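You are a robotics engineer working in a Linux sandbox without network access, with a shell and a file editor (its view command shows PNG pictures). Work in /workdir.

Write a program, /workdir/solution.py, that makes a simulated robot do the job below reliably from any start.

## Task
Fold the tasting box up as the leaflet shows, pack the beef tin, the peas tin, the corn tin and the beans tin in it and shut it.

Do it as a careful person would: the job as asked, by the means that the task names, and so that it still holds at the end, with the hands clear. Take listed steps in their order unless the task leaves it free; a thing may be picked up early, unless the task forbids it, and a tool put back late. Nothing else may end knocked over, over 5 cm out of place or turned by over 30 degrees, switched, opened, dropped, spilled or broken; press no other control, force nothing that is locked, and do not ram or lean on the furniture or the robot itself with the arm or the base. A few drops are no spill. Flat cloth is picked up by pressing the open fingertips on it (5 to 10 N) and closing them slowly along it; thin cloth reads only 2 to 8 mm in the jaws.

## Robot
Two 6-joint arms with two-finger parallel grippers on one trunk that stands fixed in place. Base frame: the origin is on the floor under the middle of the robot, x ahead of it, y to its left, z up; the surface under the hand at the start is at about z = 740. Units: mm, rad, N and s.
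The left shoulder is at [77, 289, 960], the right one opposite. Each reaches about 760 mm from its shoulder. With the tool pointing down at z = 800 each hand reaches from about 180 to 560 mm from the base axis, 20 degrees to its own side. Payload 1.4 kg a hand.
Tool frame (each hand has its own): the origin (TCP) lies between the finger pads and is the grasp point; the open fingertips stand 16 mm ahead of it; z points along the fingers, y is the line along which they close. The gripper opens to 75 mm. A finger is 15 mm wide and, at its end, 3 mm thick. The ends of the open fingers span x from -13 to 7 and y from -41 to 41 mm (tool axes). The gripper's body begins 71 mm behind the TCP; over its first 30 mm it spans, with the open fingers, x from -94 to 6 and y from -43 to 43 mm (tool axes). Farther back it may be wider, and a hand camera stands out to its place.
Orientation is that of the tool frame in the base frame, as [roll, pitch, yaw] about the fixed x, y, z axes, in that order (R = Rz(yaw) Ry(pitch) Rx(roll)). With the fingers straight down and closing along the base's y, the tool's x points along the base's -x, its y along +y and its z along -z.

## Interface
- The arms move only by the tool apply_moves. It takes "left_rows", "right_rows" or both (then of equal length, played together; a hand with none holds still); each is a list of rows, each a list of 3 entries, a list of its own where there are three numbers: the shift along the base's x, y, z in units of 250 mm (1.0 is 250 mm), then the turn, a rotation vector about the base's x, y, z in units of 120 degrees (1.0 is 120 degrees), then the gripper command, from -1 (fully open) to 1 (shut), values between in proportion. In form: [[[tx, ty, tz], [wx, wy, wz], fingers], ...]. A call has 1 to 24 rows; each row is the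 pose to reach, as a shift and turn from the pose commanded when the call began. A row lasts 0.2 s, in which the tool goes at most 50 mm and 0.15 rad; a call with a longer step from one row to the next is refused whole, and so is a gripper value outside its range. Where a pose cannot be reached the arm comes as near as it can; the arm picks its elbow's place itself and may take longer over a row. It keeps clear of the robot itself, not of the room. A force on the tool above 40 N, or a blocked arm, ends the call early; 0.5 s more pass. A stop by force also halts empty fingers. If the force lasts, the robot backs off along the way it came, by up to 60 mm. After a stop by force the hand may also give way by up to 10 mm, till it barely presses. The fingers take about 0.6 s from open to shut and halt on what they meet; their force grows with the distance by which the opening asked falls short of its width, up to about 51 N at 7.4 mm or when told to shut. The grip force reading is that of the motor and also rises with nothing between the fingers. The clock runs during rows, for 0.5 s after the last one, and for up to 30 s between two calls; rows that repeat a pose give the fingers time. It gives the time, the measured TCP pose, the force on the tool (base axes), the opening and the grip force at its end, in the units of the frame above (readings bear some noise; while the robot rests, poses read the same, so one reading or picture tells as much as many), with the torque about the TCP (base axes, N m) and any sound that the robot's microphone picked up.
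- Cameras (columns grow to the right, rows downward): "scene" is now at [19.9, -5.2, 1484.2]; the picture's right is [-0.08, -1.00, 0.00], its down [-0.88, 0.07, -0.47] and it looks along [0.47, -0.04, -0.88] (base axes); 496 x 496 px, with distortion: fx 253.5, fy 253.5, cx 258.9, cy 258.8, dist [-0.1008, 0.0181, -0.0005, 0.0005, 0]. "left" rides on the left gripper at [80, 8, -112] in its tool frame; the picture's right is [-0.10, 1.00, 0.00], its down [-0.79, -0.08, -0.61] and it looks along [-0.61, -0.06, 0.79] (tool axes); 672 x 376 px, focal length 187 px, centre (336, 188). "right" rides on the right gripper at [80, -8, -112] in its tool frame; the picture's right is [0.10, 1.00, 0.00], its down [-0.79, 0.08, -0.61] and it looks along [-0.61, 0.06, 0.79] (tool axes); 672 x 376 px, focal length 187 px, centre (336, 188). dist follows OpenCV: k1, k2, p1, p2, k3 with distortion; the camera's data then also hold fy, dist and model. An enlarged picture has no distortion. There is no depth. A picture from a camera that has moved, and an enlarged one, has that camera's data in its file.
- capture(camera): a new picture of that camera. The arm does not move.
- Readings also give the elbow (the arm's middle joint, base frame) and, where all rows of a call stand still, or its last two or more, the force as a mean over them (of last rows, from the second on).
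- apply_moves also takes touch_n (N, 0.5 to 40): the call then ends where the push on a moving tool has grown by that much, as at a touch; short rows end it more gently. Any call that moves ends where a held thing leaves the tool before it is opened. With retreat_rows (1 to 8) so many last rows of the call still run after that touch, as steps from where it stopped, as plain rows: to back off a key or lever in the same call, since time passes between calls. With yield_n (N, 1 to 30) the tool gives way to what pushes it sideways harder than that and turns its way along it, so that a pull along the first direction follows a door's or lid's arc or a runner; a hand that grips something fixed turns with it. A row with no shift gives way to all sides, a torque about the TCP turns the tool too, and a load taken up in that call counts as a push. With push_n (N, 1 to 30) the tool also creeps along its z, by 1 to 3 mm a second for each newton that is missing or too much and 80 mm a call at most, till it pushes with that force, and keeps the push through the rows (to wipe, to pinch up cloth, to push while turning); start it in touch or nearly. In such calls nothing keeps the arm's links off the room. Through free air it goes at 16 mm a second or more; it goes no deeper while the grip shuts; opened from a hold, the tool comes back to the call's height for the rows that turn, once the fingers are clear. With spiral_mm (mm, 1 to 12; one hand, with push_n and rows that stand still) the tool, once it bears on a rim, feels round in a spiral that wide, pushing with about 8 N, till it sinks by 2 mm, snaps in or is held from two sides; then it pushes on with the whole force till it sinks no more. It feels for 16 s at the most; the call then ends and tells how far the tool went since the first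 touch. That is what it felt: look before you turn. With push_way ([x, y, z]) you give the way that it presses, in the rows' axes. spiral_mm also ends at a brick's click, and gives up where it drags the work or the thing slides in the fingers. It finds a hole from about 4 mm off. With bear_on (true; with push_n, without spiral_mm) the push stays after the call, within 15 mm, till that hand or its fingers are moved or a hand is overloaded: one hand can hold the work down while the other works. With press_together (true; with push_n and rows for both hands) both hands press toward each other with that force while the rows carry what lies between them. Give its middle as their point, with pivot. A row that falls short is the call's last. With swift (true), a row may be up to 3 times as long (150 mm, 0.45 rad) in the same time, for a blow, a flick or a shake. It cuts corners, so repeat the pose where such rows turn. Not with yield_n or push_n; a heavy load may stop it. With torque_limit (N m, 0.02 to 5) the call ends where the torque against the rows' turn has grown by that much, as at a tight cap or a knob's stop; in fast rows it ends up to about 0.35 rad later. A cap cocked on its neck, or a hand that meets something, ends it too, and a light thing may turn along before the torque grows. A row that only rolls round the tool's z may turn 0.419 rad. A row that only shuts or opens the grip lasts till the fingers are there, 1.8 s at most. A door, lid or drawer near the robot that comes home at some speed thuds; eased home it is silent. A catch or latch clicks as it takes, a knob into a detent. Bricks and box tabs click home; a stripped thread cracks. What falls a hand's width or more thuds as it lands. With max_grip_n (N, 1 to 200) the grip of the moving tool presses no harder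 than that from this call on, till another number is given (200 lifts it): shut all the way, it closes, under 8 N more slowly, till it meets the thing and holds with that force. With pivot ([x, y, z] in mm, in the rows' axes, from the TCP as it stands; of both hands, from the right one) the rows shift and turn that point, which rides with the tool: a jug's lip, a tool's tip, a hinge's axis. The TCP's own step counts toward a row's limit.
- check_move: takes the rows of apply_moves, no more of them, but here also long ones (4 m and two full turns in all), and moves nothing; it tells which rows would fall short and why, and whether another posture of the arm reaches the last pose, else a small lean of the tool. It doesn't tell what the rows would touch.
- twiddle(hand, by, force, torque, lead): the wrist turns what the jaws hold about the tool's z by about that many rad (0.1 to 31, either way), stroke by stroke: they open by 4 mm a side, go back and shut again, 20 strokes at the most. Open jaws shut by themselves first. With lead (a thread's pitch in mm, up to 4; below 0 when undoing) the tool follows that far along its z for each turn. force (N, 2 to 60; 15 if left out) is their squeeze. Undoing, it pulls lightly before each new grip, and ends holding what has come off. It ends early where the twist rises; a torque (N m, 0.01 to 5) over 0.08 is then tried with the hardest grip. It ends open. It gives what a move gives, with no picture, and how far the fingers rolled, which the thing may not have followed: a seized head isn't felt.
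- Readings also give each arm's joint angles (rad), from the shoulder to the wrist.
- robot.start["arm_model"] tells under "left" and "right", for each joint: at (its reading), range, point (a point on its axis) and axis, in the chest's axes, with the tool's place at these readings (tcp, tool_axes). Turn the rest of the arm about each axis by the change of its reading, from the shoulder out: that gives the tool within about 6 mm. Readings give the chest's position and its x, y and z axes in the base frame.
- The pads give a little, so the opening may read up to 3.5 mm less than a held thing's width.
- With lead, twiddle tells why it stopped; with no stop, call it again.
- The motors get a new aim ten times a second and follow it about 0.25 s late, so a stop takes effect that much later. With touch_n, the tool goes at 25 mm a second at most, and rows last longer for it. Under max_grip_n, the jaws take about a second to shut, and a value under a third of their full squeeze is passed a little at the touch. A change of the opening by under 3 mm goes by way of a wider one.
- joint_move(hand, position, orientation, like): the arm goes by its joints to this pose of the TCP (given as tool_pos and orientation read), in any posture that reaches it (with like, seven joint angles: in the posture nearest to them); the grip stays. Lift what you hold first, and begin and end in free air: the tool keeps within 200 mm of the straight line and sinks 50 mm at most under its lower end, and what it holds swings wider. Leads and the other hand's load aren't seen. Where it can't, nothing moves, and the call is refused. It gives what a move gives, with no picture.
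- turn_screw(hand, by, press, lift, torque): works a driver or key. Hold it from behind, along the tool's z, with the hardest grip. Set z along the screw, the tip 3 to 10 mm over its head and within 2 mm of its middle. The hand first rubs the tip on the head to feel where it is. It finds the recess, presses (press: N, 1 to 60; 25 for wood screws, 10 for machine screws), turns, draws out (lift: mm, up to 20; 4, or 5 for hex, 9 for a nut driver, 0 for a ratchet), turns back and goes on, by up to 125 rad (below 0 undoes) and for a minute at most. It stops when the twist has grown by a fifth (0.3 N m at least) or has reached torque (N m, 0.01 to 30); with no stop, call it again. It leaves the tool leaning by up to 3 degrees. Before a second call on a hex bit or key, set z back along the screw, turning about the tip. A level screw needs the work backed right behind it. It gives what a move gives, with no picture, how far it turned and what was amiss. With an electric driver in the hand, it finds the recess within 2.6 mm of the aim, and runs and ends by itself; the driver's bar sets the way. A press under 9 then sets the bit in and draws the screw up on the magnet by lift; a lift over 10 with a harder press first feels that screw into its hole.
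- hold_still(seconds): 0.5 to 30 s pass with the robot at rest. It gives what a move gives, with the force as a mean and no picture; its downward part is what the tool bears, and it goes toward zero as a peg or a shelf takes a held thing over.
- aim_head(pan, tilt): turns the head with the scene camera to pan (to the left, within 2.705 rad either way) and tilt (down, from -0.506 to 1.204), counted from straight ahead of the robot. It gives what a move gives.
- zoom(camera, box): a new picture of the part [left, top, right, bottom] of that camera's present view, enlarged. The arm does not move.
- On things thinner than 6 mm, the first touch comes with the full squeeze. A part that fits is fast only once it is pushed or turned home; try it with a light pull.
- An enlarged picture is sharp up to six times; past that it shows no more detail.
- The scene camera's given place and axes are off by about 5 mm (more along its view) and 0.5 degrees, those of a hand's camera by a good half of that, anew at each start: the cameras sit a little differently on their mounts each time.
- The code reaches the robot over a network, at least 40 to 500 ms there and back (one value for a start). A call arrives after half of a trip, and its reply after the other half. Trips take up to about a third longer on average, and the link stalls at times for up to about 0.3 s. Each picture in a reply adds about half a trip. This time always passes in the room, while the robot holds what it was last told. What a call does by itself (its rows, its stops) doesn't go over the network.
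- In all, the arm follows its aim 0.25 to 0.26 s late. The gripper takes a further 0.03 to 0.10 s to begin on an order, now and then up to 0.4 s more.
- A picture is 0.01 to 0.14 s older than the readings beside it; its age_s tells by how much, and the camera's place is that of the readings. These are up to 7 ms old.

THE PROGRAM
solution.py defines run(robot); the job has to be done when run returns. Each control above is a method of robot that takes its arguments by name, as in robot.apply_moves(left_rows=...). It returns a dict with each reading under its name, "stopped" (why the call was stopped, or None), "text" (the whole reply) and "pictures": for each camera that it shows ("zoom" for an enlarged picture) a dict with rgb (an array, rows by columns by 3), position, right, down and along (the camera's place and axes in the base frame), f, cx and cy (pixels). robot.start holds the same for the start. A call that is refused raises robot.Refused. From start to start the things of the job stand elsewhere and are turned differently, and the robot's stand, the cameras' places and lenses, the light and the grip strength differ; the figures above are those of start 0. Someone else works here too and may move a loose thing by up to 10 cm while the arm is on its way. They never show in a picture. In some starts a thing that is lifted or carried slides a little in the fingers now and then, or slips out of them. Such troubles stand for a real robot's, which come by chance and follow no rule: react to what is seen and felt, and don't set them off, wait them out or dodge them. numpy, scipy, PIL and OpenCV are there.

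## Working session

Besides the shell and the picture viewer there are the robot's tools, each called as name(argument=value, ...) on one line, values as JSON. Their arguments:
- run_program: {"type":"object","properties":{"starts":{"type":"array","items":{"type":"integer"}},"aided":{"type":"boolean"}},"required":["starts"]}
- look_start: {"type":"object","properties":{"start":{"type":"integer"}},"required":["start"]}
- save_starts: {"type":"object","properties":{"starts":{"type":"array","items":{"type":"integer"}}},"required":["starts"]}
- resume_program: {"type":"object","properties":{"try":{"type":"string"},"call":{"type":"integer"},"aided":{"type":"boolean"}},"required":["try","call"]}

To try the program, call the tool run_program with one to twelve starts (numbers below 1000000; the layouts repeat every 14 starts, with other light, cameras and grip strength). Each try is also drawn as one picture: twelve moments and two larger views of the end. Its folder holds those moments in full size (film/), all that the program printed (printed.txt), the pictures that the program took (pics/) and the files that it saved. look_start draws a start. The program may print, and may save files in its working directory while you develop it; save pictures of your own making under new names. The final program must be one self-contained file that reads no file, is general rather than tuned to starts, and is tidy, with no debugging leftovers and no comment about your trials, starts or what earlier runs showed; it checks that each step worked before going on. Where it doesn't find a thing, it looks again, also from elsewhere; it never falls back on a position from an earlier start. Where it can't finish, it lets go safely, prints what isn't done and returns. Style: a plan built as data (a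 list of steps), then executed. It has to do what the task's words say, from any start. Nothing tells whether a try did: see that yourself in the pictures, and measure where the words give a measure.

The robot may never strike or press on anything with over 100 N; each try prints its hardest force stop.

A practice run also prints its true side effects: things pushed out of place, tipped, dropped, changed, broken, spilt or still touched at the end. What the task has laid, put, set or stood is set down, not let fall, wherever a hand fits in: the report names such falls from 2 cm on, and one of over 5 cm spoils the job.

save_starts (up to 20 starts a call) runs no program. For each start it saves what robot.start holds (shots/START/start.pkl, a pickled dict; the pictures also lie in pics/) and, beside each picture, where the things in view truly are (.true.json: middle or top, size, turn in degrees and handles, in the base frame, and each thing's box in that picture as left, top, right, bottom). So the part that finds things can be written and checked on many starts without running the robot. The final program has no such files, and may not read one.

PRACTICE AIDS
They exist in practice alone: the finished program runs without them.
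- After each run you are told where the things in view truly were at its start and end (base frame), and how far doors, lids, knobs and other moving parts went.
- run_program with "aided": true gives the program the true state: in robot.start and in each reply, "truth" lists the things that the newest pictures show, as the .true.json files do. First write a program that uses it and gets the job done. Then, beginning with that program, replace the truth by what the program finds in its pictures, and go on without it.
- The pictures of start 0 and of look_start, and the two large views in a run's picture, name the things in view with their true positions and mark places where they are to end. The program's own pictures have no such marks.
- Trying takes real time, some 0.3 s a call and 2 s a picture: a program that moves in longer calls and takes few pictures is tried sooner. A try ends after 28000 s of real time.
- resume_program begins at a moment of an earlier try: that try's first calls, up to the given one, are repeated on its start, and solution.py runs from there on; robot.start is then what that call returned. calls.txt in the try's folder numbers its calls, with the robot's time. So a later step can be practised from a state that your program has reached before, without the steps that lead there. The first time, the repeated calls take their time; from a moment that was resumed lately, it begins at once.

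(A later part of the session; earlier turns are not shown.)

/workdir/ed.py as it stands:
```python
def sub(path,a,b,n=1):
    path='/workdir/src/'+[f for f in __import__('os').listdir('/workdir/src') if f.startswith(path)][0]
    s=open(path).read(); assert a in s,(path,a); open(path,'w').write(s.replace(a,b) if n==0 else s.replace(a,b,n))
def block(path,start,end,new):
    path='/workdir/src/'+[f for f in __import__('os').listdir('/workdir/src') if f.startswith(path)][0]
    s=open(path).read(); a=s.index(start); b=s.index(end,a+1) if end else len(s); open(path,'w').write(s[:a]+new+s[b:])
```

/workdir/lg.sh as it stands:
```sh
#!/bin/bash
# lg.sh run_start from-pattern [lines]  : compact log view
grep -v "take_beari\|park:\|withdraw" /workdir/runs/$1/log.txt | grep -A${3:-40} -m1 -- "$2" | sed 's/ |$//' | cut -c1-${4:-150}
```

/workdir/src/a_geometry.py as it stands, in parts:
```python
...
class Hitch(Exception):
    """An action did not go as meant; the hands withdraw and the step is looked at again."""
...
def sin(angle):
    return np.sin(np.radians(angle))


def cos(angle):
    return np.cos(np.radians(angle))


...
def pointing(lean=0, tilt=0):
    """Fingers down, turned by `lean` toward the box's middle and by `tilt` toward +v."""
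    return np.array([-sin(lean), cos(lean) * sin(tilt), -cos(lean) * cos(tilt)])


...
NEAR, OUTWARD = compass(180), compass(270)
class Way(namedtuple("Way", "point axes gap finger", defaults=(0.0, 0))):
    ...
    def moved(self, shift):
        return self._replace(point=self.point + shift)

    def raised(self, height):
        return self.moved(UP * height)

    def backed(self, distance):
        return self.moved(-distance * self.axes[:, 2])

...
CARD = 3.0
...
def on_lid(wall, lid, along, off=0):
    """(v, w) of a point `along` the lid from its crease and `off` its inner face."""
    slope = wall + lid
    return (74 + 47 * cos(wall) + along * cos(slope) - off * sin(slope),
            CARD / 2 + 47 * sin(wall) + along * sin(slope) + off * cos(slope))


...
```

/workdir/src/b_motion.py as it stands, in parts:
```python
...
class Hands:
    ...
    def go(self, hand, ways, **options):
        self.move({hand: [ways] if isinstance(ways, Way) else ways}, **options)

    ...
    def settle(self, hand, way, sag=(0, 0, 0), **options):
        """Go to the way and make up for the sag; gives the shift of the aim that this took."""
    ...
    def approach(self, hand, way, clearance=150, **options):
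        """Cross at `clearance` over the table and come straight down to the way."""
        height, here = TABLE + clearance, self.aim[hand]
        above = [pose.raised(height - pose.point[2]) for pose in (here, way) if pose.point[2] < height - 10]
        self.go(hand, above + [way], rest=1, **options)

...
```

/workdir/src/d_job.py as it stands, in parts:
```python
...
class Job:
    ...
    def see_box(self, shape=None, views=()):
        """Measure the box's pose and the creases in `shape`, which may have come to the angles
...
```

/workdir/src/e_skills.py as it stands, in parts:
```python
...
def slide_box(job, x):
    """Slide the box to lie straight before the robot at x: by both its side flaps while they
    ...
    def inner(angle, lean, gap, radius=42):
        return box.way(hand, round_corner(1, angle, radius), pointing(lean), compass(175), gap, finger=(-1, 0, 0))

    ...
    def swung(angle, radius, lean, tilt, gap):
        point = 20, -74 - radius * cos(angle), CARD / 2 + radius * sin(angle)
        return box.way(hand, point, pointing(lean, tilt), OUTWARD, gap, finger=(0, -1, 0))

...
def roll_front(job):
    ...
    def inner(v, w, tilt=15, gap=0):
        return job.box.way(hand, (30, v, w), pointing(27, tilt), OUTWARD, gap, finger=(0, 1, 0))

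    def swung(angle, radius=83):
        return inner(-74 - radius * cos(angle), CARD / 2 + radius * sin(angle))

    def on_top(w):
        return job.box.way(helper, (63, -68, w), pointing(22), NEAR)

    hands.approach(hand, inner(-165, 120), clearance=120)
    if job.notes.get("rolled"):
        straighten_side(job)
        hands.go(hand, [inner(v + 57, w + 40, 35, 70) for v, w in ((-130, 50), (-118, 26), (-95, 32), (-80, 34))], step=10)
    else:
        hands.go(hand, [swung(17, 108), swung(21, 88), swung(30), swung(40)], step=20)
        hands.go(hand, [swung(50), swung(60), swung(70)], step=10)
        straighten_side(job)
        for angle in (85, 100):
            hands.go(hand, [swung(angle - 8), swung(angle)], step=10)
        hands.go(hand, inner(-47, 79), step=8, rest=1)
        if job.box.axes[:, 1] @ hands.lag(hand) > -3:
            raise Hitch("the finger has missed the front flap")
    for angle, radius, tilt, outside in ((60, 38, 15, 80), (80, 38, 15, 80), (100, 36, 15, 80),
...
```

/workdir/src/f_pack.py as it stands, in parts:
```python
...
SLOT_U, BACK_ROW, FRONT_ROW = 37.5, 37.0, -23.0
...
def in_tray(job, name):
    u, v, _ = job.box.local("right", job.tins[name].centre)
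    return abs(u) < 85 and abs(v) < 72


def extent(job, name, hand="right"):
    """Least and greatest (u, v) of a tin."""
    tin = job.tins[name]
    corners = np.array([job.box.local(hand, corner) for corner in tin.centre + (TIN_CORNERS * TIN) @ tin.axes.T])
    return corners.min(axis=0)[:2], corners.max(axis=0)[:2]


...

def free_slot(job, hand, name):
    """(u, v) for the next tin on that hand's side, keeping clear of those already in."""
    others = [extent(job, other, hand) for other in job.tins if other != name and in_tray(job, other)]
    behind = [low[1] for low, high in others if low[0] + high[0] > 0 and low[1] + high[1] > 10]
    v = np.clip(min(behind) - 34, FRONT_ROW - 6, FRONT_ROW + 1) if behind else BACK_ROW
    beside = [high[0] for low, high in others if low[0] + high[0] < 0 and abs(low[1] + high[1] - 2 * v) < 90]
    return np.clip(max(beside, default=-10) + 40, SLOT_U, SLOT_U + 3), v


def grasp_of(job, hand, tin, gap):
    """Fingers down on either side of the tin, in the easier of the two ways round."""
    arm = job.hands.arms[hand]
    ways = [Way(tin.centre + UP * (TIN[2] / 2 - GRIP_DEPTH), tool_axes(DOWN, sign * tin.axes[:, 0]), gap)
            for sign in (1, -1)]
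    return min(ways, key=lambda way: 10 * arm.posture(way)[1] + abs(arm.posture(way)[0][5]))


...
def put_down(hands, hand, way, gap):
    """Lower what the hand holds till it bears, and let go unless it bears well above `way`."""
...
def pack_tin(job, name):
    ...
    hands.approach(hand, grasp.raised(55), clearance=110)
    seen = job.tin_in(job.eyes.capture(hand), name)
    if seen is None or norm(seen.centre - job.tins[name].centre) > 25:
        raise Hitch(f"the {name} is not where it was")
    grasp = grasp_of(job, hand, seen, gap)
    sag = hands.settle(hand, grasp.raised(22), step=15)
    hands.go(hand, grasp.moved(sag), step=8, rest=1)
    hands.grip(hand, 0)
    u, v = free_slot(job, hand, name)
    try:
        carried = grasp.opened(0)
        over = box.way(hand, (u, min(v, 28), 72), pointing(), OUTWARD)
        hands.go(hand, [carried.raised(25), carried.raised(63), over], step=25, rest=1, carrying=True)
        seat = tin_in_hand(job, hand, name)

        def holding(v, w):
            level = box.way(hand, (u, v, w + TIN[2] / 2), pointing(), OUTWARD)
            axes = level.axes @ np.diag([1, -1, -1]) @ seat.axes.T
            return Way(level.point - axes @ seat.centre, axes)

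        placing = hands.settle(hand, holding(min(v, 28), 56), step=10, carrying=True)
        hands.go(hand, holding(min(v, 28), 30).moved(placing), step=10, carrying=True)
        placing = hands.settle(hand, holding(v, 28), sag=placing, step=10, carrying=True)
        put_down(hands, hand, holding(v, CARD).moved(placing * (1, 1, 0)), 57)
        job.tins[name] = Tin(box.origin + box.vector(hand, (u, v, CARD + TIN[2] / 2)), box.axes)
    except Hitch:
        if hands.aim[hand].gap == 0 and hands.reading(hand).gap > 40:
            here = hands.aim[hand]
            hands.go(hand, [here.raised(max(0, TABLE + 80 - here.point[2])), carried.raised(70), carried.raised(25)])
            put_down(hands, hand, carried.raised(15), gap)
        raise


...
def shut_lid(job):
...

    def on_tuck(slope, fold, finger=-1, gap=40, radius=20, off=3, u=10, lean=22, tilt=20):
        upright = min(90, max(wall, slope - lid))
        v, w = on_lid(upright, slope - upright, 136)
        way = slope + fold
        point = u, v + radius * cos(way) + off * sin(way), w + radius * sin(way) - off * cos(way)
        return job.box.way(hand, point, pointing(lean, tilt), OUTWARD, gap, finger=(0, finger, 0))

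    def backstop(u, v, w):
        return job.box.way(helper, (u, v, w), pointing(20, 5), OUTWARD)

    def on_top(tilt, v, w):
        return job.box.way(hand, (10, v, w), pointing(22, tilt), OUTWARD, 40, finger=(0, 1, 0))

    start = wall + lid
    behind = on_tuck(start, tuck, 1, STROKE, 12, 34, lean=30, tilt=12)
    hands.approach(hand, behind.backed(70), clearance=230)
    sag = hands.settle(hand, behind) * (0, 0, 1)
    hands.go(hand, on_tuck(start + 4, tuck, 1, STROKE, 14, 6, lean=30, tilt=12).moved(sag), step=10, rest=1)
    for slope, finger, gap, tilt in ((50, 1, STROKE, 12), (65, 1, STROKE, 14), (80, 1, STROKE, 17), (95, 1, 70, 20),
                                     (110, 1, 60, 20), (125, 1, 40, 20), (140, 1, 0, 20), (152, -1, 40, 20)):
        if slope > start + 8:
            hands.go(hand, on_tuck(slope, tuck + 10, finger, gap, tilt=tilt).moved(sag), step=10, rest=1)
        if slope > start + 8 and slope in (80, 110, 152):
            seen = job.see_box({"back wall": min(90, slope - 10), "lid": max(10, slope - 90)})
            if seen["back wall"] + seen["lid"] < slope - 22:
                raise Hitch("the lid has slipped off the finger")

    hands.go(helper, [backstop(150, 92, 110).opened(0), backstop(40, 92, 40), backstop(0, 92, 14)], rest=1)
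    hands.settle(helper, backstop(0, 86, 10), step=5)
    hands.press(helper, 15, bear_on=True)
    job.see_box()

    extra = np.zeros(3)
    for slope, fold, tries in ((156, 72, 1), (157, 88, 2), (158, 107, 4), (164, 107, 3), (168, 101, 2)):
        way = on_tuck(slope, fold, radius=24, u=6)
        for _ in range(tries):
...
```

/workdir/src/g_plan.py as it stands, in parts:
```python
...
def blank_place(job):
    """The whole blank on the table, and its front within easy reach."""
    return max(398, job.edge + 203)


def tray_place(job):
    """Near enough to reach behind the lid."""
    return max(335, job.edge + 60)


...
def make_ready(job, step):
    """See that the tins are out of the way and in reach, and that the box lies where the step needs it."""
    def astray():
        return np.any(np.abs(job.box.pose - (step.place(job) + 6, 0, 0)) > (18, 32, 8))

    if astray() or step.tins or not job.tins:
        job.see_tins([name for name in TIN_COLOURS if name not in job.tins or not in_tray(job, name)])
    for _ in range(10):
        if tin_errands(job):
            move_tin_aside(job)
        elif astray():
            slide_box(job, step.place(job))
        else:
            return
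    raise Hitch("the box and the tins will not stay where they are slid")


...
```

```bash
cd /workdir; python3 - <<'E'
from ed import *
block('f','    def on_tuck(slope','    def backstop','''    def on_tuck(slope, fold, gap=40, radius=20, off=3, u=10, lean=22):
        upright = min(90, max(wall, slope - lid))
        v, w = on_lid(upright, slope - upright, 136)
        way = slope + fold
        point = u, v + radius * cos(way) + off * sin(way), w + radius * sin(way) - off * cos(way)
        return job.box.way(hand, point, pointing(lean, 20), OUTWARD, gap, finger=(0, -1, 0))

''')
block('f','    start = wall + lid','    hands.go(helper, [backstop(150','''    start = wall + lid
    behind = on_tuck(start, tuck, 0, 12, 32, lean=28)
    hands.approach(hand, behind.backed(70), clearance=230)
    sag = hands.settle(hand, behind) * (0, 0, 1)
    hands.go(hand, on_tuck(start + 4, tuck, 0, 14, 12, lean=28).moved(sag), step=8, rest=1)
    for slope in (50, 65, 80, 95, 110, 125, 140, 152):
        if slope > start + 8:
            hands.go(hand, on_tuck(slope, tuck + 10, np.clip(slope - 65, 0, 40)).moved(sag), step=10, rest=1)
        if slope > start + 8 and slope in (110, 152):
            seen = job.see_box({"back wall": 90, "lid": slope - 90})
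            if seen["back wall"] + seen["lid"] < slope - 28:
                raise Hitch("the lid has slipped off the finger")

''')
sub('f','''        hands.go(hand, holding(min(v, 28), 30).moved(placing), step=10, carrying=True)
        placing = hands.settle(hand, holding(v, 28), sag=placing, step=10, carrying=True)
        put_down(hands, hand, holding(v, CARD).moved(placing * (1, 1, 0)), 57)
''','''        hands.go(hand, holding(entry, 30).moved(placing), step=10, carrying=True)
        placing = hands.settle(hand, holding(entry, 28), sag=placing, step=10, carrying=True) * (1, 1, 0)
        hands.go(hand, holding(entry, 16).moved(placing), step=10, carrying=True)
        put_down(hands, hand, holding(v, CARD).moved(placing), 57)
''')
sub('f','holding(min(v, 28), 56)','holding(entry, 56)')
sub('f','(u, min(v, 28), 72)','(u, entry, 72)')
sub('f','u, v = free_slot(job, hand, name)','u, v, entry = free_slot(job, hand, name)')
block('f','def free_slot','def grasp_of','''def free_slot(job, hand, name):
    """(u, v) for the next tin on that hand's side, keeping clear of those already in,
    and the v at which to lower it, so that the fingers miss the back ear."""
    others = [extent(job, other, hand) for other in job.tins if other != name and in_tray(job, other)]
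    same_side = [(low[1], high[1]) for low, high in others if low[0] + high[0] > 0]
    behind = [front for front, back in same_side if front + back > 10]
    v = np.clip(min(behind) - 34, FRONT_ROW - 6, FRONT_ROW + 1) if behind else BACK_ROW
    beside = [high[0] for low, high in others if low[0] + high[0] < 0 and abs(low[1] + high[1] - 2 * v) < 90]
    return np.clip(max(beside, default=-10) + 40, SLOT_U, SLOT_U + 3), v, v if same_side else v - 8


''')
sub('g','''    """The whole blank on the table, and its front within easy reach."""
    return max(398, job.edge + 203)''','''    """The ears on the table, and the front flap far enough from the robot's body."""
    return max(436, job.edge + 155)''')
sub('g','return max(335, job.edge + 60)','return max(324, job.edge + 64)')
sub('g','(step.place(job) + 6, 0, 0)) > (18, 32, 8))','(step.place(job), 0, 0)) > (16, 28, 8))')
sub('g','slide_box(job, step.place(job))','slide_box(job, step.place(job) - 4)')
sub('e','''    def swung(angle, radius=83):
        return inner(-74 - radius * cos(angle), CARD / 2 + radius * sin(angle))
''','''    def swung(angle, radius=83, tilt=15):
        return inner(-74 - radius * cos(angle), CARD / 2 + radius * sin(angle), tilt)
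''')
sub('e','[swung(17, 108), swung(21, 88), swung(30), swung(40)]','[swung(19, 104, 5), swung(21, 88, 8), swung(30), swung(40)]')
sub('e','hands.approach(hand, inner(-165, 120), clearance=120)','hands.approach(hand, inner(-168, 120, 5), clearance=120)')
E
grep -n "entry" src/f_pack.py; ./lg.sh 071_start4 "=== fold up the right side" 14 170; ./lg.sh 071_start11 "=== pack the peas" 22 150
```

```text
85:    u, v, entry = free_slot(job, hand, name)
88:        over = box.way(hand, (u, entry, 72), pointing(), OUTWARD)
97:        placing = hands.settle(hand, holding(entry, 56), step=10, carrying=True)
98:        hands.go(hand, holding(entry, 30).moved(placing), step=10, carrying=True)
99:        placing = hands.settle(hand, holding(entry, 28), sag=placing, step=10, carrying=True) * (1, 1, 0)
100:        hands.go(hand, holding(entry, 16).moved(placing), step=10, carrying=True)
=== fold up the right side (call 113, 245 s real, 131 s robot)
[114] TIN beef scene [286,152,107] d[-6.2,5.0,0.0,-1.0]
[114] TIN peas scene [513,196,34] d[-7.0,6.0,0.0,0.0]
[115] TIN corn scene [246,-246,32] d[-5.8,8.8,0.0,0.5]
[115] TIN beans scene [450,-267,82] d[-8.5,8.8,0.0,-1.0]
[118] move_tin_a:1025 l p[-226,-83,62] e[3,1,2] F[0,-1,1] o0
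[119] TIN peas left [510,196,34] d[-9.5,6.0,0.0,0.0]
[121] slide:944 l p[-225,-86,34] e[2,-1,2] F[-1,-1,1] o0
[123] slide:944 l p[-226,-86,31] e[2,-1,1] F[1,-5,1] o0
[125] slide:945 l p[-226,-84,22] e[2,0,3] F[1,-2,1] o0
[127] slide:946 l p[-227,-85,15] e[1,0,-4] F[2,-3,7] o0
[129] slide:946 l p[-227,-84,15] e[0,0,1] F[-1,3,6] o0
[131] slide:953 l p[-251,-118,15] e[1,8,0] F[0,5,6] o0 | peas[507,227,0]
[133] slide:953 l p[-251,-125,15] e[1,9,0] F[-1,5,7] o0 | peas[501,231,0]
[135] slide:959 l p[-253,-123,67] e[-2,3,-8] F[0,1,-2] o0
=== pack the peas tin (call 1023, 1659 s real, 1117 s robot)
[1024] TIN peas scene [320,386,-32] d[-5.8,-4.5,0.0,-0.5]
[1025] TIN corn scene [327,-238,48] d[-6.0,-1.2,0.0,-0.5]
[1025] TIN beans scene [461,-237,-13] d[-7.8,-0.2,0.0,0.0]
[1027] pack_tin:1449 l p[-391,-44,65] e[-1,-3,1] F[0,0,2] o75
[1028] TIN peas left [317,387,-31] d[-8.8,-3.0,0.0,0.0]
[1030] pack_tin:1454 l p[-392,-47,31] e[0,-2,0] F[0,0,2] o75
[1032] pack_tin:1454 l p[-393,-45,31] e[-1,-3,0] F[1,-2,1] o75
[1034] pack_tin:1455 l p[-392,-44,10] e[0,-1,2] F[0,-1,2] o75
[1036] pack_tin:1456 l p[-392,-43,10] e[0,-1,1] F[0,-2,2] o51
[1038] pack_tin:1461 l p[-227,-35,72] e[-189,-7,0] F[0,3,-1] o0 | peas[328,299,0] STOP stopped in row 13 (left hand): the held thing left the tool; th
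!! pack the peas tin: stopped in row 13 (left hand): the held thing left the tool; the commanded pose is now the measured one
[1044] SEE [355.5,-6.0,-0.8] d[-3.5,-2.0,-0.8] mis0.2 LBE=94/82 RW=96/91 1s
[1045] TIN peas scene [322,295,-43] d[-6.0,-3.8,0.0,0.0]
[1046] TIN peas scene [322,295,-43] d[-6.2,-4.0,0.0,0.0]
[1047] TIN corn scene [327,-238,48] d[-6.0,-1.2,0.0,-0.5]
[1047] TIN beans scene [461,-237,-13] d[-7.8,-0.2,0.0,0.0]
[1049] pack_tin:1449 l p[-301,-41,66] e[0,-3,2] F[1,-1,1] o75
[1050] TIN peas left [320,297,-44] d[-8.2,-2.0,0.0,-0.5]
[1052] pack_tin:1454 l p[-302,-42,32] e[1,-2,1] F[0,0,1] o75
[1054] pack_tin:1454 l p[-302,-41,30] e[1,-2,0] F[0,-3,1] o75
[1056] pack_tin:1455 l p[-303,-39,9] e[0,-1,1] F[1,-1,1] o75
[1058] pack_tin:1456 l p[-303,-40,8] e[0,-2,0] F[0,3,6] o51
```

```bash
cd /workdir; grep -B12 -A3 -m1 "found nothing" runs/071_start4/log.txt | cut -c1-150; ./lg.sh 071_start2 "=== fold the lid's right wing" 60 130 | grep -v "fold_flap:11[45]"
```

```text
[133] slide:953 l p[-251,-125,15] e[1,9,0] F[-1,5,7] o0 | peas[501,231,0]
[135] slide:959 l p[-253,-123,67] e[-2,3,-8] F[0,1,-2] o0 |
[137] park:438 l p[-274,-432,178] e[-3,1,-2] F[-2,1,1] o0 |
[139] TIN beef scene [286,152,108] d[-6.2,5.2,0.0,-0.5]
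[139] TIN peas scene [494,238,39] d[-6.5,5.5,0.0,0.0]
[142] move_tin_a:1025 r p[290,-51,62] e[3,0,2] F[1,-1,2] o0 |
[143] TIN corn right [246,-248,31] d[-6.5,7.5,0.0,0.0]
[145] slide:944 r p[291,-51,34] e[2,0,2] F[0,-1,1] o0 | corn[297,-202,0]
[147] slide:944 r p[289,-51,31] e[2,0,1] F[2,-2,1] o0 | corn[309,-189,0]
[149] slide:945 r p[288,-51,21] e[2,0,2] F[0,-1,2] o0 |
[151] slide:946 r p[288,-51,5] e[1,0,-15] F[0,0,2] o0 |
[153] slide:946 r p[288,-50,0] e[1,0,-5] F[-3,2,1] o0 |
!! fold up the right side: the finger has found nothing to press on
[155] withdraw:1611 r p[278,-41,99] e[-5,5,-5] F[0,1,-1] o0 |
[157] park:438 r p[437,57,179] e[1,0,-1] F[0,-2,-1] o0 |
[159] SEE [451.0,-39.4,-34.6] d[-6.0,6.6,0.4] mis0.5 RS=9/0 RFE=-3/-0 RBE=-6/0 4s
=== fold the lid's right wing (call 658, 1115 s real, 721 s robot)
[659] TIN beef scene [421,270,40] d[-3.2,-5.5,0.0,0.5]
[659] TIN peas scene [486,405,-67] d[-4.5,-7.2,0.0,0.0]
[660] TIN corn scene [487,-233,50] d[-2.2,-3.8,0.0,0.5]
[660] TIN beans scene [491,-400,90] d[-2.0,-2.5,0.0,1.5]
[662] slide_box:1055 r p[85,-1,80] e[-1,-1,3] F[0,1,1] o36
[664] slide_box:1056 r p[85,0,35] e[-2,0,3] F[0,-1,1] o36
[666] slide_box:1056 r p[87,-1,32] e[-1,-1,2] F[1,-3,2] o36
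[668] slide_box:1057 r p[86,1,32] e[-1,0,2] F[2,-6,1] o2 | box[458,14,6]
[670] slide_box:1058 r p[83,-128,32] e[0,0,2] F[-1,5,4] o2 | box[338,2,0]
[672] slide_box:1059 r p[83,-128,32] e[1,1,2] F[1,0,1] o36
[676] SEE [337.8,-2.0,0.2] d[-0.2,-4.0,0.2] mis0.4 RS=90/89 2s
[678] hold_down:1078 r p[97,191,61] e[2,-1,1] F[0,1,1] o0
[680] hold_down:1079 r p[97,192,16] e[2,0,1] F[-1,-1,1] o0
[682] hold_down:1080 r p[95,189,1] e[0,-3,-14] F[4,-2,13] o0
[683] SEE [338.0,-2.0,0.1] d[0.0,-4.0,0.1] mis0.5  2s
[685] loosen:1108 l p[-112,191,69] e[-2,-1,2] F[0,-1,1] o50
[687] touch_down:1088 l p[-112,191,15] e[-1,-1,1] F[0,0,1] o50
[689] touch_down:1089 l p[-112,191,8] e[-2,-1,2] F[0,1,1] o50
[691] touch_down:1090 l p[-111,190,4] e[-1,-2,-2] F[0,0,6] o50
[693] loosen:1110 l p[-91,189,2] e[-23,-3,-4] F[-10,-4,5] o51
[695] loosen:1111 l p[-90,190,21] e[-23,-2,-14] F[-7,2,-1] o51 | RW=4
[697] loosen:1112 l p[-32,202,140] e[-15,10,-2] F[-6,-2,1] o51 | LW=4 RW=41 box[339,-19,0]
[699] loosen:1114 l p[-21,193,140] e[-5,1,-2] F[-3,-4,0] o50 | RW=48 box[340,-26,-1]
[701] loosen:1115 l p[-112,189,51] e[-2,-3,-6] F[2,5,-1] o50 | LW=2 RW=1 box[340,7,-1]
[703] loosen:1116 r p[93,191,5] e[-2,2,-20] F[1,0,-1] o0 | RW=4
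[708] SEE [340.0,2.8,-0.7] d[0.0,-4.2,0.3] mis0.4 RW=0/4 2s
[710] hold_down:1078 l p[-44,180,61] e[-2,-2,1] F[0,1,1] o0 | RW=11
[712] hold_down:1079 l p[-43,181,16] e[-1,-1,1] F[0,0,1] o0
[714] hold_down:1080 l p[-41,179,0] e[1,-3,-15] F[-3,-3,10] o0
[715] SEE [340.2,3.0,-0.6] d[0.2,-4.0,0.4] mis0.3 RW=0/11 1s
[717] fold_flap:1137 r p[116,191,69] e[1,-1,2] F[0,1,1] o38
[719] touch_down:1088 r p[114,192,16] e[2,0,1] F[0,-1,1] o38
[721] touch_down:1089 r p[115,192,9] e[2,0,2] F[1,0,2] o38
[723] touch_down:1090 r p[114,192,6] e[1,0,0] F[1,2,6] o38
[725] fold_flap:1139 r p[97,192,6] e[18,0,-1] F[9,-5,5] o38
[762] SEE [340.0,2.2,-0.7] d[-1.0,-3.8,0.3] mis0.4 RW=99/101 3s
=== fold the lid's left wing (call 762, 1270 s real, 830 s robot)
[764] hold_down:1078 l p[-97,191,61] e[-2,-1,1] F[0,1,1] o0
[766] hold_down:1079 l p[-96,192,17] e[-1,0,2] F[1,0,1] o0
[768] hold_down:1080 l p[-94,190,-1] e[1,-2,-16] F[-3,-4,10] o0
[769] SEE [340.2,2.2,-0.6] d[-0.8,-3.8,0.4] mis0.4  1s
[771] loosen:1108 r p[74,191,69] e[2,-1,2] F[0,0,1] o50
[773] touch_down:1088 r p[74,191,17] e[2,-1,2] F[1,-1,1] o50
[775] touch_down:1089 r p[74,192,9] e[2,0,3] F[-1,-1,1] o50
[777] touch_down:1090 r p[73,191,6] e[1,-1,0] F[2,-2,5] o50
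[779] loosen:1110 r p[54,190,5] e[22,-2,-2] F[10,-6,7] o51
```

```bash
cd /workdir; python3 - <<'E'
from ed import *
sub('f','''        over = box.way(hand, (u, entry, 72), pointing(), OUTWARD)
        hands.go(hand, [carried.raised(25), carried.raised(63), over], step=25, rest=1, carrying=True)
''','''        beside = [] if in_tray(job, name) else [box.way(hand, (150, entry, 38), pointing(), OUTWARD)]
        path = [carried.raised(29), *beside]
        over = box.way(hand, (u, entry, 72), pointing(), OUTWARD)
        hands.go(hand, [*path, path[-1].raised(33), over], step=25, rest=1, carrying=True)
''')
E
./mk.py CHECK=True TRIES=3
```

```text
(no output)
```

run_program(starts=[14,15,17,18,19,20,21,22,23,24,26,27], aided=true)

```text
start 14: the program ran to its end; ended at 1665 s after 1253 calls; force stops 0; side effects: none; picture: runs/073_start14/film.png
truly, at the start (base frame, mm): tasting box middle [467.0, -88.0, 741.0], turned -124.0 degrees; beef tin middle [390.0, 220.0, 750.0], turned 71.0 degrees; tasting box inside top [469.0, -89.0, 743.0], turned -124.0 degrees; peas tin middle [533.0, 219.0, 750.0], turned 160.0 degrees; corn tin middle [274.0, -228.0, 750.0], turned -139.0 degrees; beans tin middle [407.0, -279.0, 750.0], turned -158.0 degrees; tasting box right front ear middle [323.0, -124.0, 741.0], turned to -0.0 degrees (shut 90.0, open 0.0); tasting box right side middle [406.0, -180.0, 741.0], turned to 0.0 degrees (shut 90.0, open 0.0); tasting box inner wall middle [342.0, -4.0, 741.0], turned to 0.0 degrees (shut 90.0, open 0.0); tasting box wall top middle [364.0, -19.0, 741.0], turned to -0.0 degrees (shut 90.0, open 0.0); tasting box left front ear middle [445.0, 59.0, 741.0], turned to -0.0 degrees (shut 90.0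, open 0.0); tasting box front wall middle [386.0, -34.0, 741.0], turned to -0.0 degrees (shut 90.0, open 0.0); tasting box right back ear middle [487.0, -234.0, 741.0], turned to 0.0 degrees (shut 90.0, open 0.0); tasting box back wall middle [549.0, -143.0, 741.0], turned to -0.0 degrees (shut 90.0, open 0.0); tasting box left side middle [529.0, 3.0, 741.0], turned to 0.0 degrees (shut 90.0, open 0.0); tasting box right lid wing middle [573.0, -279.0, 741.0], turned to 0.0 degrees (shut 90.0, open 0.0)
truly, at the end (base frame, mm): tasting box middle [318.0, -6.0, 741.0], turned -91.0 degrees; beef tin middle [355.0, 29.0, 753.0], turned -91.0 degrees; peas tin middle [292.0, 34.0, 753.0], turned 89.0 degrees; beans tin middle [294.0, -43.0, 753.0], turned -92.0 degrees; tasting box right lid wing middle [320.0, -88.0, 784.0], turned to 91.6 degrees (shut 90.0, open 0.0); tasting box right side middle [317.0, -93.0, 765.0], turned to 89.3 degrees (shut 90.0, open 0.0); tasting box left lid wing middle [323.0, 74.0, 784.0], turned to 94.7 degrees (shut 90.0, open 0.0); tasting box left side middle [320.0, 80.0, 765.0], turned to 89.1 degrees (shut 90.0, open 0.0); tasting box right front ear middle [246.0, -63.0, 765.0], turned to 89.6 degrees (shut 90.0, open 0.0); tasting box left front ear middle [249.0, 53.0, 765.0], turned to 89.6 degrees (shut 90.0, open 0.0); cup bracket middle [559.0, -655.0, 744.0], turned -90.0 degrees; catch beaker middle [616.0, -540.0, 779.0], turned -90.0 degrees; tasting box right back ear middle [388.0, -68.0, 765.0], turned to 89.3 degrees (shut 90.0, open 0.0); tasting box left back ear middle [391.0, 53.0, 765.0], turned to 89.3 degrees (shut 90.0, open 0.0)
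truly, parts that move: tasting box right front ear turns from 90 (shut) to 0 (open) degrees: -0 at the start, -64.2 to 135.5 on the way, 89.6 at the end; tasting box right side turns from 90 (shut) to 0 (open) degrees: 0 at the start, 0 to 156.9 on the way, 89.3 at the end; tasting box inner wall turns from 90 (shut) to 0 (open) degrees: 0 at the start, 0 to 105.5 on the way, 90 at the end; tasting box wall top turns from 90 (shut) to 0 (open) degrees: -0 at the start, -0 to 98.7 on the way, 89.1 at the end; tasting box left front ear turns from 90 (shut) to 0 (open) degrees: -0 at the start, -20.2 to 130.8 on the way, 89.6 at the end; tasting box front wall turns from 90 (shut) to 0 (open) degrees: -0 at the start, -0 to 90.7 on the way, 89.4 at the end; tasting box right back ear turns from 90 (shut) to 0 (open) degrees: 0 at the start, -64.1 to 172.1 on the way, 89.3 at the end; tasting box back wall turns from 90 (shut) to 0 (open) degrees: -0 at the start, -1.4 to 90.5 on the way, 86.4 at the end
shut the lid: the lid has slipped off the finger
shut the lid: the box is not seen in the shape it should have
The box is folded, packed and shut.

start 15: the program ran to its end; ended at 1058 s after 903 calls; force stops 2, the hardest at 43 N; side effects: none; picture: runs/073_start15/film.png
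truly, at the start (base frame, mm): tasting box middle [331.0, -46.0, 741.0], turned -88.0 degrees; beef tin middle [201.0, 180.0, 750.0], turned -178.0 degrees; tasting box inside top [333.0, -46.0, 743.0], turned -88.0 degrees; peas tin middle [455.0, 154.0, 750.0], turned 141.0 degrees; corn tin middle [505.0, -322.0, 750.0], turned -162.0 degrees; beans tin middle [352.0, -255.0, 750.0], turned 107.0 degrees; tasting box left side middle [327.0, 64.0, 741.0], turned to 0.0 degrees (shut 90.0, open 0.0); tasting box left front ear middle [227.0, 60.0, 741.0], turned to -0.0 degrees (shut 90.0, open 0.0); tasting box left back ear middle [424.0, 68.0, 741.0], turned to 0.0 degrees (shut 90.0, open 0.0); tasting box front wall middle [233.0, -50.0, 741.0], turned to -0.0 degrees (shut 90.0, open 0.0); tasting box back wall middle [429.0, -42.0, 741.0], turned to -0.0 degrees (shut 90.0, open 0.0); tasting box right front ear middle [235.0, -160.0, 741.0], turned to -0.0 degrees (shut 90.0, open 0.0); tasting box right side middle [335.0, -156.0, 741.0], turned to 0.0 degrees (shut 90.0, open 0.0); tasting box wall top middle [207.0, -51.0, 741.0], turned to -0.0 degrees (shut 90.0, open 0.0); tasting box inner wall middle [180.0, -52.0, 741.0], turned to 0.0 degrees (shut 90.0, open 0.0); tasting box left lid wing middle [521.0, 61.0, 741.0], turned to 0.0 degrees (shut 90.0, open 0.0)
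truly, at the end (base frame, mm): tasting box middle [438.0, 0.0, 741.0], turned -93.0 degrees; beef tin middle [335.0, 244.0, 750.0], turned -152.0 degrees; tasting box inside top [439.0, 0.0, 743.0], turned -93.0 degrees; peas tin middle [456.0, 244.0, 750.0], turned 154.0 degrees; corn tin middle [505.0, -322.0, 750.0], turned -162.0 degrees; beans tin middle [352.0, -255.0, 750.0], turned 107.0 degrees; catch beaker middle [566.0, -540.0, 779.0], turned -90.0 degrees; cup bracket middle [509.0, -655.0, 744.0], turned -90.0 degrees; tasting box right side middle [433.0, -88.0, 765.0], turned to 85.2 degrees (shut 90.0, open 0.0); tasting box right front ear middle [360.0, -56.0, 767.0], turned to 82.9 degrees (shut 90.0, open 0.0); tasting box left front ear middle [365.0, 65.0, 768.0], turned to 81.0 degrees (shut 90.0, open 0.0); tasting box left side middle [442.0, 90.0, 765.0], turned to 83.0 degrees (shut 90.0, open 0.0)
truly, parts that move: tasting box left side turns from 90 (shut) to 0 (open) degrees: 0 at the start, 0 to 145.9 on the way, 83 at the end; tasting box left front ear turns from 90 (shut) to 0 (open) degrees: -0 at the start, -25.8 to 134.2 on the way, 81 at the end; tasting box left back ear turns from 90 (shut) to 0 (open) degrees: 0 at the start, -25.8 to 172 on the way, 85.8 at the end; tasting box front wall turns from 90 (shut) to 0 (open) degrees: -0 at the start, -0 to 90.8 on the way, 48.7 at the end; tasting box back wall turns from 90 (shut) to 0 (open) degrees: -0 at the start, -3.1 to 15.1 on the way, 0.1 at the end; tasting box right front ear turns from 90 (shut) to 0 (open) degrees: -0 at the start, -38.2 to 137.1 on the way, 82.9 at the end; tasting box right side turns from 90 (shut) to 0 (open) degrees: 0 at the start, 0 to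 149.4 on the way, 85.2 at the end; tasting box wall top turns from 90 (shut) to 0 (open) degrees: -0 at the start, -0 to 81.6 on the way, 47.8 at the end
roll the inner wall down into its slots: stopped in row 2 (right hand): the force on the tool passed its limit at 42 N (the readings are from after the stop); the commanded pose is now the measured one
roll the inner wall down into its slots: stopped in row 3 (right hand): the force on the tool passed its limit at 43 N (the readings are from after the stop); the commanded pose is now the measured one
Not done: roll the inner wall down into its slots; fold the lid's right wing; fold the lid's left wing; raise the back wall; fold the tuck flap; pack the beef tin; pack the peas tin; pack the corn tin; pack the beans tin; shut the lid

start 17: the program ran to its end; ended at 1366 s after 1289 calls; force stops 0; side effects: none; picture: runs/073_start17/film.png
truly, at the start (base frame, mm): tasting box middle [362.0, 69.0, 741.0], turned -96.0 degrees; beef tin middle [397.0, 423.0, 750.0], turned -14.0 degrees; tasting box inside top [364.0, 69.0, 743.0], turned -96.0 degrees; peas tin middle [481.0, 334.0, 750.0], turned -24.0 degrees; corn tin middle [393.0, -199.0, 750.0], turned 69.0 degrees; beans tin middle [522.0, -176.0, 750.0], turned -7.0 degrees; tasting box left front ear middle [274.0, 188.0, 741.0], turned to -0.0 degrees (shut 90.0, open 0.0); tasting box front wall middle [265.0, 79.0, 741.0], turned to -0.0 degrees (shut 90.0, open 0.0); tasting box left side middle [374.0, 178.0, 741.0], turned to 0.0 degrees (shut 90.0, open 0.0); tasting box wall top middle [238.0, 81.0, 741.0], turned to -0.0 degrees (shut 90.0, open 0.0); tasting box inner wall middle [212.0, 84.0, 741.0], turned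 to -0.0 degrees (shut 90.0, open 0.0); tasting box left back ear middle [470.0, 168.0, 741.0], turned to 0.0 degrees (shut 90.0, open 0.0); tasting box right front ear middle [252.0, -30.0, 741.0], turned to -0.0 degrees (shut 90.0, open 0.0); tasting box back wall middle [460.0, 59.0, 741.0], turned to -0.0 degrees (shut 90.0, open 0.0); tasting box right side middle [351.0, -41.0, 741.0], turned to 0.0 degrees (shut 90.0, open 0.0); cup bracket middle [559.0, -555.0, 744.0], turned -90.0 degrees
truly, at the end (base frame, mm): tasting box middle [344.0, -48.0, 741.0], turned -94.0 degrees; beef tin middle [382.0, -13.0, 753.0], turned -90.0 degrees; tasting box inside top [345.0, -48.0, 743.0], turned -94.0 degrees; peas tin middle [325.0, -9.0, 753.0], turned -94.0 degrees; corn tin middle [377.0, -89.0, 753.0], turned 87.0 degrees; beans tin middle [314.0, -85.0, 753.0], turned 85.0 degrees; tasting box right side middle [337.0, -134.0, 765.0], turned to 89.4 degrees (shut 90.0, open 0.0); cup bracket middle [559.0, -555.0, 744.0], turned -90.0 degrees; tasting box right lid wing middle [451.0, -139.0, 848.0], turned to 89.0 degrees (shut 90.0, open 0.0); catch beaker middle [616.0, -440.0, 779.0], turned -90.0 degrees; tasting box right back ear middle [409.0, -113.0, 765.0], turned to 91.3 degrees (shut 90.0, open 0.0); tasting box wall top middle [273.0, -42.0, 789.0], turned to 87.3 degrees (shut 90.0, open 0.0); tasting box inner wall middle [277.0, -42.0, 766.0], turned to 91.8 degrees (shut 90.0, open 0.0); tasting box front wall middle [269.0, -42.0, 765.0], turned to 89.4 degrees (shut 90.0, open 0.0); tasting box left side middle [350.0, 39.0, 765.0], turned to 89.2 degrees (shut 90.0, open 0.0); tasting box lid flap middle [482.0, -58.0, 918.0], turned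 to 64.1 degrees (shut 90.0, open 0.0)
truly, parts that move: tasting box left front ear turns from 90 (shut) to 0 (open) degrees: -0 at the start, -33.8 to 135.3 on the way, 89.6 at the end; tasting box front wall turns from 90 (shut) to 0 (open) degrees: -0 at the start, -0 to 90.7 on the way, 89.4 at the end; tasting box left side turns from 90 (shut) to 0 (open) degrees: 0 at the start, 0 to 148.5 on the way, 89.2 at the end; tasting box wall top turns from 90 (shut) to 0 (open) degrees: -0 at the start, -0 to 91.4 on the way, 87.3 at the end; tasting box inner wall turns from 90 (shut) to 0 (open) degrees: -0 at the start, -0 to 102.8 on the way, 91.8 at the end; tasting box left back ear turns from 90 (shut) to 0 (open) degrees: 0 at the start, -33.7 to 172 on the way, 90 at the end; tasting box right front ear turns from 90 (shut) to 0 (open) degrees: -0 at the start, -16.3 to 134.4 on the way, 89.6 at the end; tasting box back wall turns from 90 (shut) to 0 (open) degrees: -0 at the start, -0.3 to 90.5 on the way, 43.5 at the end
fold the tuck flap: a hand did not get where it was sent
pack the peas tin: the tin has come down on something
shut the lid: the lid has slipped off the finger
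shut the lid: the lid has slipped off the finger
shut the lid: a hand did not get where it was sent
while withdrawing: a hand did not get where it was sent
Not done: shut the lid

start 18: the program ran to its end; ended at 1336 s after 1229 calls; force stops 0; side effects: none; picture: runs/073_start18/film.png
truly, at the start (base frame, mm): tasting box middle [457.0, -46.0, 741.0], turned -125.0 degrees; beef tin middle [292.0, 147.0, 750.0], turned -72.0 degrees; tasting box inside top [459.0, -47.0, 743.0], turned -125.0 degrees; peas tin middle [520.0, 190.0, 750.0], turned 34.0 degrees; corn tin middle [252.0, -255.0, 750.0], turned 31.0 degrees; beans tin middle [458.0, -276.0, 750.0], turned -97.0 degrees; tasting box inner wall middle [333.0, 40.0, 741.0], turned to 0.0 degrees (shut 90.0, open 0.0); tasting box wall top middle [355.0, 25.0, 741.0], turned to -0.0 degrees (shut 90.0, open 0.0); tasting box left front ear middle [438.0, 101.0, 741.0], turned to -0.0 degrees (shut 90.0, open 0.0); tasting box front wall middle [377.0, 10.0, 741.0], turned to -0.0 degrees (shut 90.0, open 0.0); tasting box right front ear middle [312.0, -80.0, 741.0], turned to -0.0 degrees (shut 90.0, open 0.0); tasting box right side middle [394.0, -137.0, 741.0], turned to 0.0 degrees (shut 90.0, open 0.0); tasting box right back ear middle [475.0, -192.0, 741.0], turned to 0.0 degrees (shut 90.0, open 0.0); tasting box left side middle [520.0, 44.0, 741.0], turned to 0.0 degrees (shut 90.0, open 0.0); tasting box back wall middle [538.0, -102.0, 741.0], turned to -0.0 degrees (shut 90.0, open 0.0); tasting box right lid wing middle [559.0, -238.0, 741.0], turned to 0.0 degrees (shut 90.0, open 0.0)
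truly, at the end (base frame, mm): tasting box middle [347.0, -16.0, 741.0], turned -89.0 degrees; beef tin middle [385.0, 21.0, 753.0], turned -89.0 degrees; tasting box inside top [348.0, -16.0, 743.0], turned -89.0 degrees; peas tin middle [319.0, 20.0, 753.0], turned -90.0 degrees; tasting box right side middle [349.0, -103.0, 765.0], turned to 89.7 degrees (shut 90.0, open 0.0); tasting box right lid wing middle [353.0, -98.0, 767.0], turned to 91.7 degrees (shut 90.0, open 0.0); tasting box right front ear middle [277.0, -76.0, 765.0], turned to 89.6 degrees (shut 90.0, open 0.0); tasting box left side middle [344.0, 70.0, 765.0], turned to 89.7 degrees (shut 90.0, open 0.0); cup bracket middle [559.0, -655.0, 744.0], turned -90.0 degrees; catch beaker middle [616.0, -540.0, 779.0], turned -90.0 degrees; tasting box left lid wing middle [350.0, 64.0, 767.0], turned to 94.7 degrees (shut 90.0, open 0.0); tasting box left front ear middle [274.0, 39.0, 765.0], turned to 89.6 degrees (shut 90.0, open 0.0); tasting box right back ear middle [419.0, -75.0, 765.0], turned to 89.4 degrees (shut 90.0, open 0.0); tasting box wall top middle [276.0, -18.0, 789.0], turned to 88.8 degrees (shut 90.0, open 0.0)
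truly, parts that move: tasting box inner wall turns from 90 (shut) to 0 (open) degrees: 0 at the start, 0 to 100 on the way, 90.3 at the end; tasting box wall top turns from 90 (shut) to 0 (open) degrees: -0 at the start, -0 to 98.5 on the way, 88.8 at the end; tasting box left front ear turns from 90 (shut) to 0 (open) degrees: -0 at the start, -18.4 to 133.7 on the way, 89.6 at the end; tasting box front wall turns from 90 (shut) to 0 (open) degrees: -0 at the start, -0.1 to 90.7 on the way, 89.4 at the end; tasting box right front ear turns from 90 (shut) to 0 (open) degrees: -0 at the start, -40.1 to 134.9 on the way, 89.6 at the end; tasting box right side turns from 90 (shut) to 0 (open) degrees: 0 at the start, 0 to 150.1 on the way, 89.7 at the end; tasting box right back ear turns from 90 (shut) to 0 (open) degrees: 0 at the start, -40 to 172 on the way, 89.4 at the end; tasting box left side turns from 90 (shut) to 0 (open) degrees: 0 at the start, 0 to 143.3 on the way, 89.7 at the end
The box is folded, packed and shut.

start 19: the program ran to its end; ended at 1567 s after 1230 calls; force stops 1, the hardest at 45 N; side effects: none; picture: runs/073_start19/film.png
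truly, at the start (base frame, mm): tasting box middle [408.0, -23.0, 741.0], turned -102.0 degrees; beef tin middle [224.0, 186.0, 750.0], turned -104.0 degrees; tasting box inside top [410.0, -23.0, 743.0], turned -102.0 degrees; peas tin middle [476.0, 233.0, 750.0], turned 138.0 degrees; corn tin middle [229.0, -258.0, 750.0], turned -36.0 degrees; beans tin middle [447.0, -228.0, 750.0], turned 74.0 degrees; tasting box right front ear middle [287.0, -110.0, 741.0], turned to -0.0 degrees (shut 90.0, open 0.0); tasting box left front ear middle [333.0, 106.0, 741.0], turned to -0.0 degrees (shut 90.0, open 0.0); tasting box right side middle [385.0, -131.0, 741.0], turned to 0.0 degrees (shut 90.0, open 0.0); tasting box front wall middle [312.0, -2.0, 741.0], turned to -0.0 degrees (shut 90.0, open 0.0); tasting box left side middle [431.0, 85.0, 741.0], turned to 0.0 degrees (shut 90.0, open 0.0); tasting box wall top middle [286.0, 3.0, 741.0], turned to -0.0 degrees (shut 90.0, open 0.0); tasting box inner wall middle [260.0, 9.0, 741.0], turned to 0.0 degrees (shut 90.0, open 0.0); tasting box right back ear middle [480.0, -151.0, 741.0], turned to 0.0 degrees (shut 90.0, open 0.0); tasting box back wall middle [504.0, -43.0, 741.0], turned to -0.0 degrees (shut 90.0, open 0.0); tasting box left back ear middle [526.0, 65.0, 741.0], turned to 0.0 degrees (shut 90.0, open 0.0)
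truly, at the end (base frame, mm): tasting box middle [320.0, -5.0, 741.0], turned -90.0 degrees; beef tin middle [356.0, 29.0, 753.0], turned -89.0 degrees; peas tin middle [294.0, 30.0, 753.0], turned 90.0 degrees; corn tin middle [363.0, -41.0, 753.0], turned 91.0 degrees; beans tin middle [299.0, -48.0, 753.0], turned 90.0 degrees; catch beaker middle [566.0, -540.0, 779.0], turned -90.0 degrees; cup bracket middle [509.0, -655.0, 744.0], turned -90.0 degrees; tasting box right lid wing middle [323.0, -87.0, 788.0], turned to 91.4 degrees (shut 90.0, open 0.0); tasting box right side middle [320.0, -92.0, 765.0], turned to 89.7 degrees (shut 90.0, open 0.0); tasting box left lid wing middle [322.0, 75.0, 788.0], turned to 97.3 degrees (shut 90.0, open 0.0); tasting box left side middle [319.0, 82.0, 765.0], turned to 89.1 degrees (shut 90.0, open 0.0); tasting box right front ear middle [249.0, -63.0, 765.0], turned to 89.6 degrees (shut 90.0, open 0.0); tasting box left front ear middle [248.0, 52.0, 765.0], turned to 89.6 degrees (shut 90.0, open 0.0); tasting box right back ear middle [391.0, -65.0, 765.0], turned to 89.5 degrees (shut 90.0, open 0.0); tasting box left back ear middle [390.0, 56.0, 765.0], turned to 89.3 degrees (shut 90.0, open 0.0); tasting box lid flap middle [259.0, -6.0, 803.0], turned to 91.7 degrees (shut 90.0, open 0.0)
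truly, parts that move: tasting box right front ear turns from 90 (shut) to 0 (open) degrees: -0 at the start, -29.3 to 133.3 on the way, 89.6 at the end; tasting box left front ear turns from 90 (shut) to 0 (open) degrees: -0 at the start, -28 to 132.2 on the way, 89.6 at the end; tasting box right side turns from 90 (shut) to 0 (open) degrees: 0 at the start, 0 to 147.4 on the way, 89.7 at the end; tasting box front wall turns from 90 (shut) to 0 (open) degrees: -0 at the start, -0 to 90.7 on the way, 89.4 at the end; tasting box left side turns from 90 (shut) to 0 (open) degrees: 0 at the start, -0.1 to 147 on the way, 89.1 at the end; tasting box wall top turns from 90 (shut) to 0 (open) degrees: -0 at the start, -0.1 to 98.9 on the way, 88.9 at the end; tasting box inner wall turns from 90 (shut) to 0 (open) degrees: 0 at the start, 0 to 107.5 on the way, 90.2 at the end; tasting box right back ear turns from 90 (shut) to 0 (open) degrees: 0 at the start, -29.3 to 172 on the way, 89.5 at the end
raise the back wall: stopped in row 4 (left hand): the force on the tool passed its limit at 45 N (the readings are from after the stop); the commanded pose is now the measured one
shut the lid: the box is not seen in the shape it should have
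The box is folded, packed and shut.

start 20: the program ran to its end; ended at 1493 s after 1433 calls; force stops 0; side effects: none; picture: runs/073_start20/film.png
truly, at the start (base frame, mm): tasting box middle [378.0, -6.0, 741.0], turned -64.0 degrees; beef tin middle [325.0, 197.0, 750.0], turned -64.0 degrees; tasting box inside top [379.0, -5.0, 743.0], turned -64.0 degrees; peas tin middle [478.0, 287.0, 750.0], turned -142.0 degrees; corn tin middle [330.0, -266.0, 750.0], turned 105.0 degrees; beans tin middle [504.0, -197.0, 750.0], turned -30.0 degrees; tasting box right front ear middle [337.0, -149.0, 741.0], turned to -0.0 degrees (shut 90.0, open 0.0); tasting box wall top middle [266.0, -61.0, 741.0], turned to -0.0 degrees (shut 90.0, open 0.0); tasting box front wall middle [290.0, -49.0, 741.0], turned to -0.0 degrees (shut 90.0, open 0.0); tasting box inner wall middle [242.0, -73.0, 741.0], turned to 0.0 degrees (shut 90.0, open 0.0); tasting box right side middle [427.0, -105.0, 741.0], turned to 0.0 degrees (shut 90.0, open 0.0); tasting box left front ear middle [240.0, 48.0, 741.0], turned to -0.0 degrees (shut 90.0, open 0.0); tasting box left side middle [329.0, 93.0, 741.0], turned to 0.0 degrees (shut 90.0, open 0.0); tasting box right back ear middle [514.0, -62.0, 741.0], turned to 0.0 degrees (shut 90.0, open 0.0); tasting box left back ear middle [416.0, 136.0, 741.0], turned to 0.0 degrees (shut 90.0, open 0.0); tasting box back wall middle [466.0, 37.0, 741.0], turned to -0.0 degrees (shut 90.0, open 0.0)
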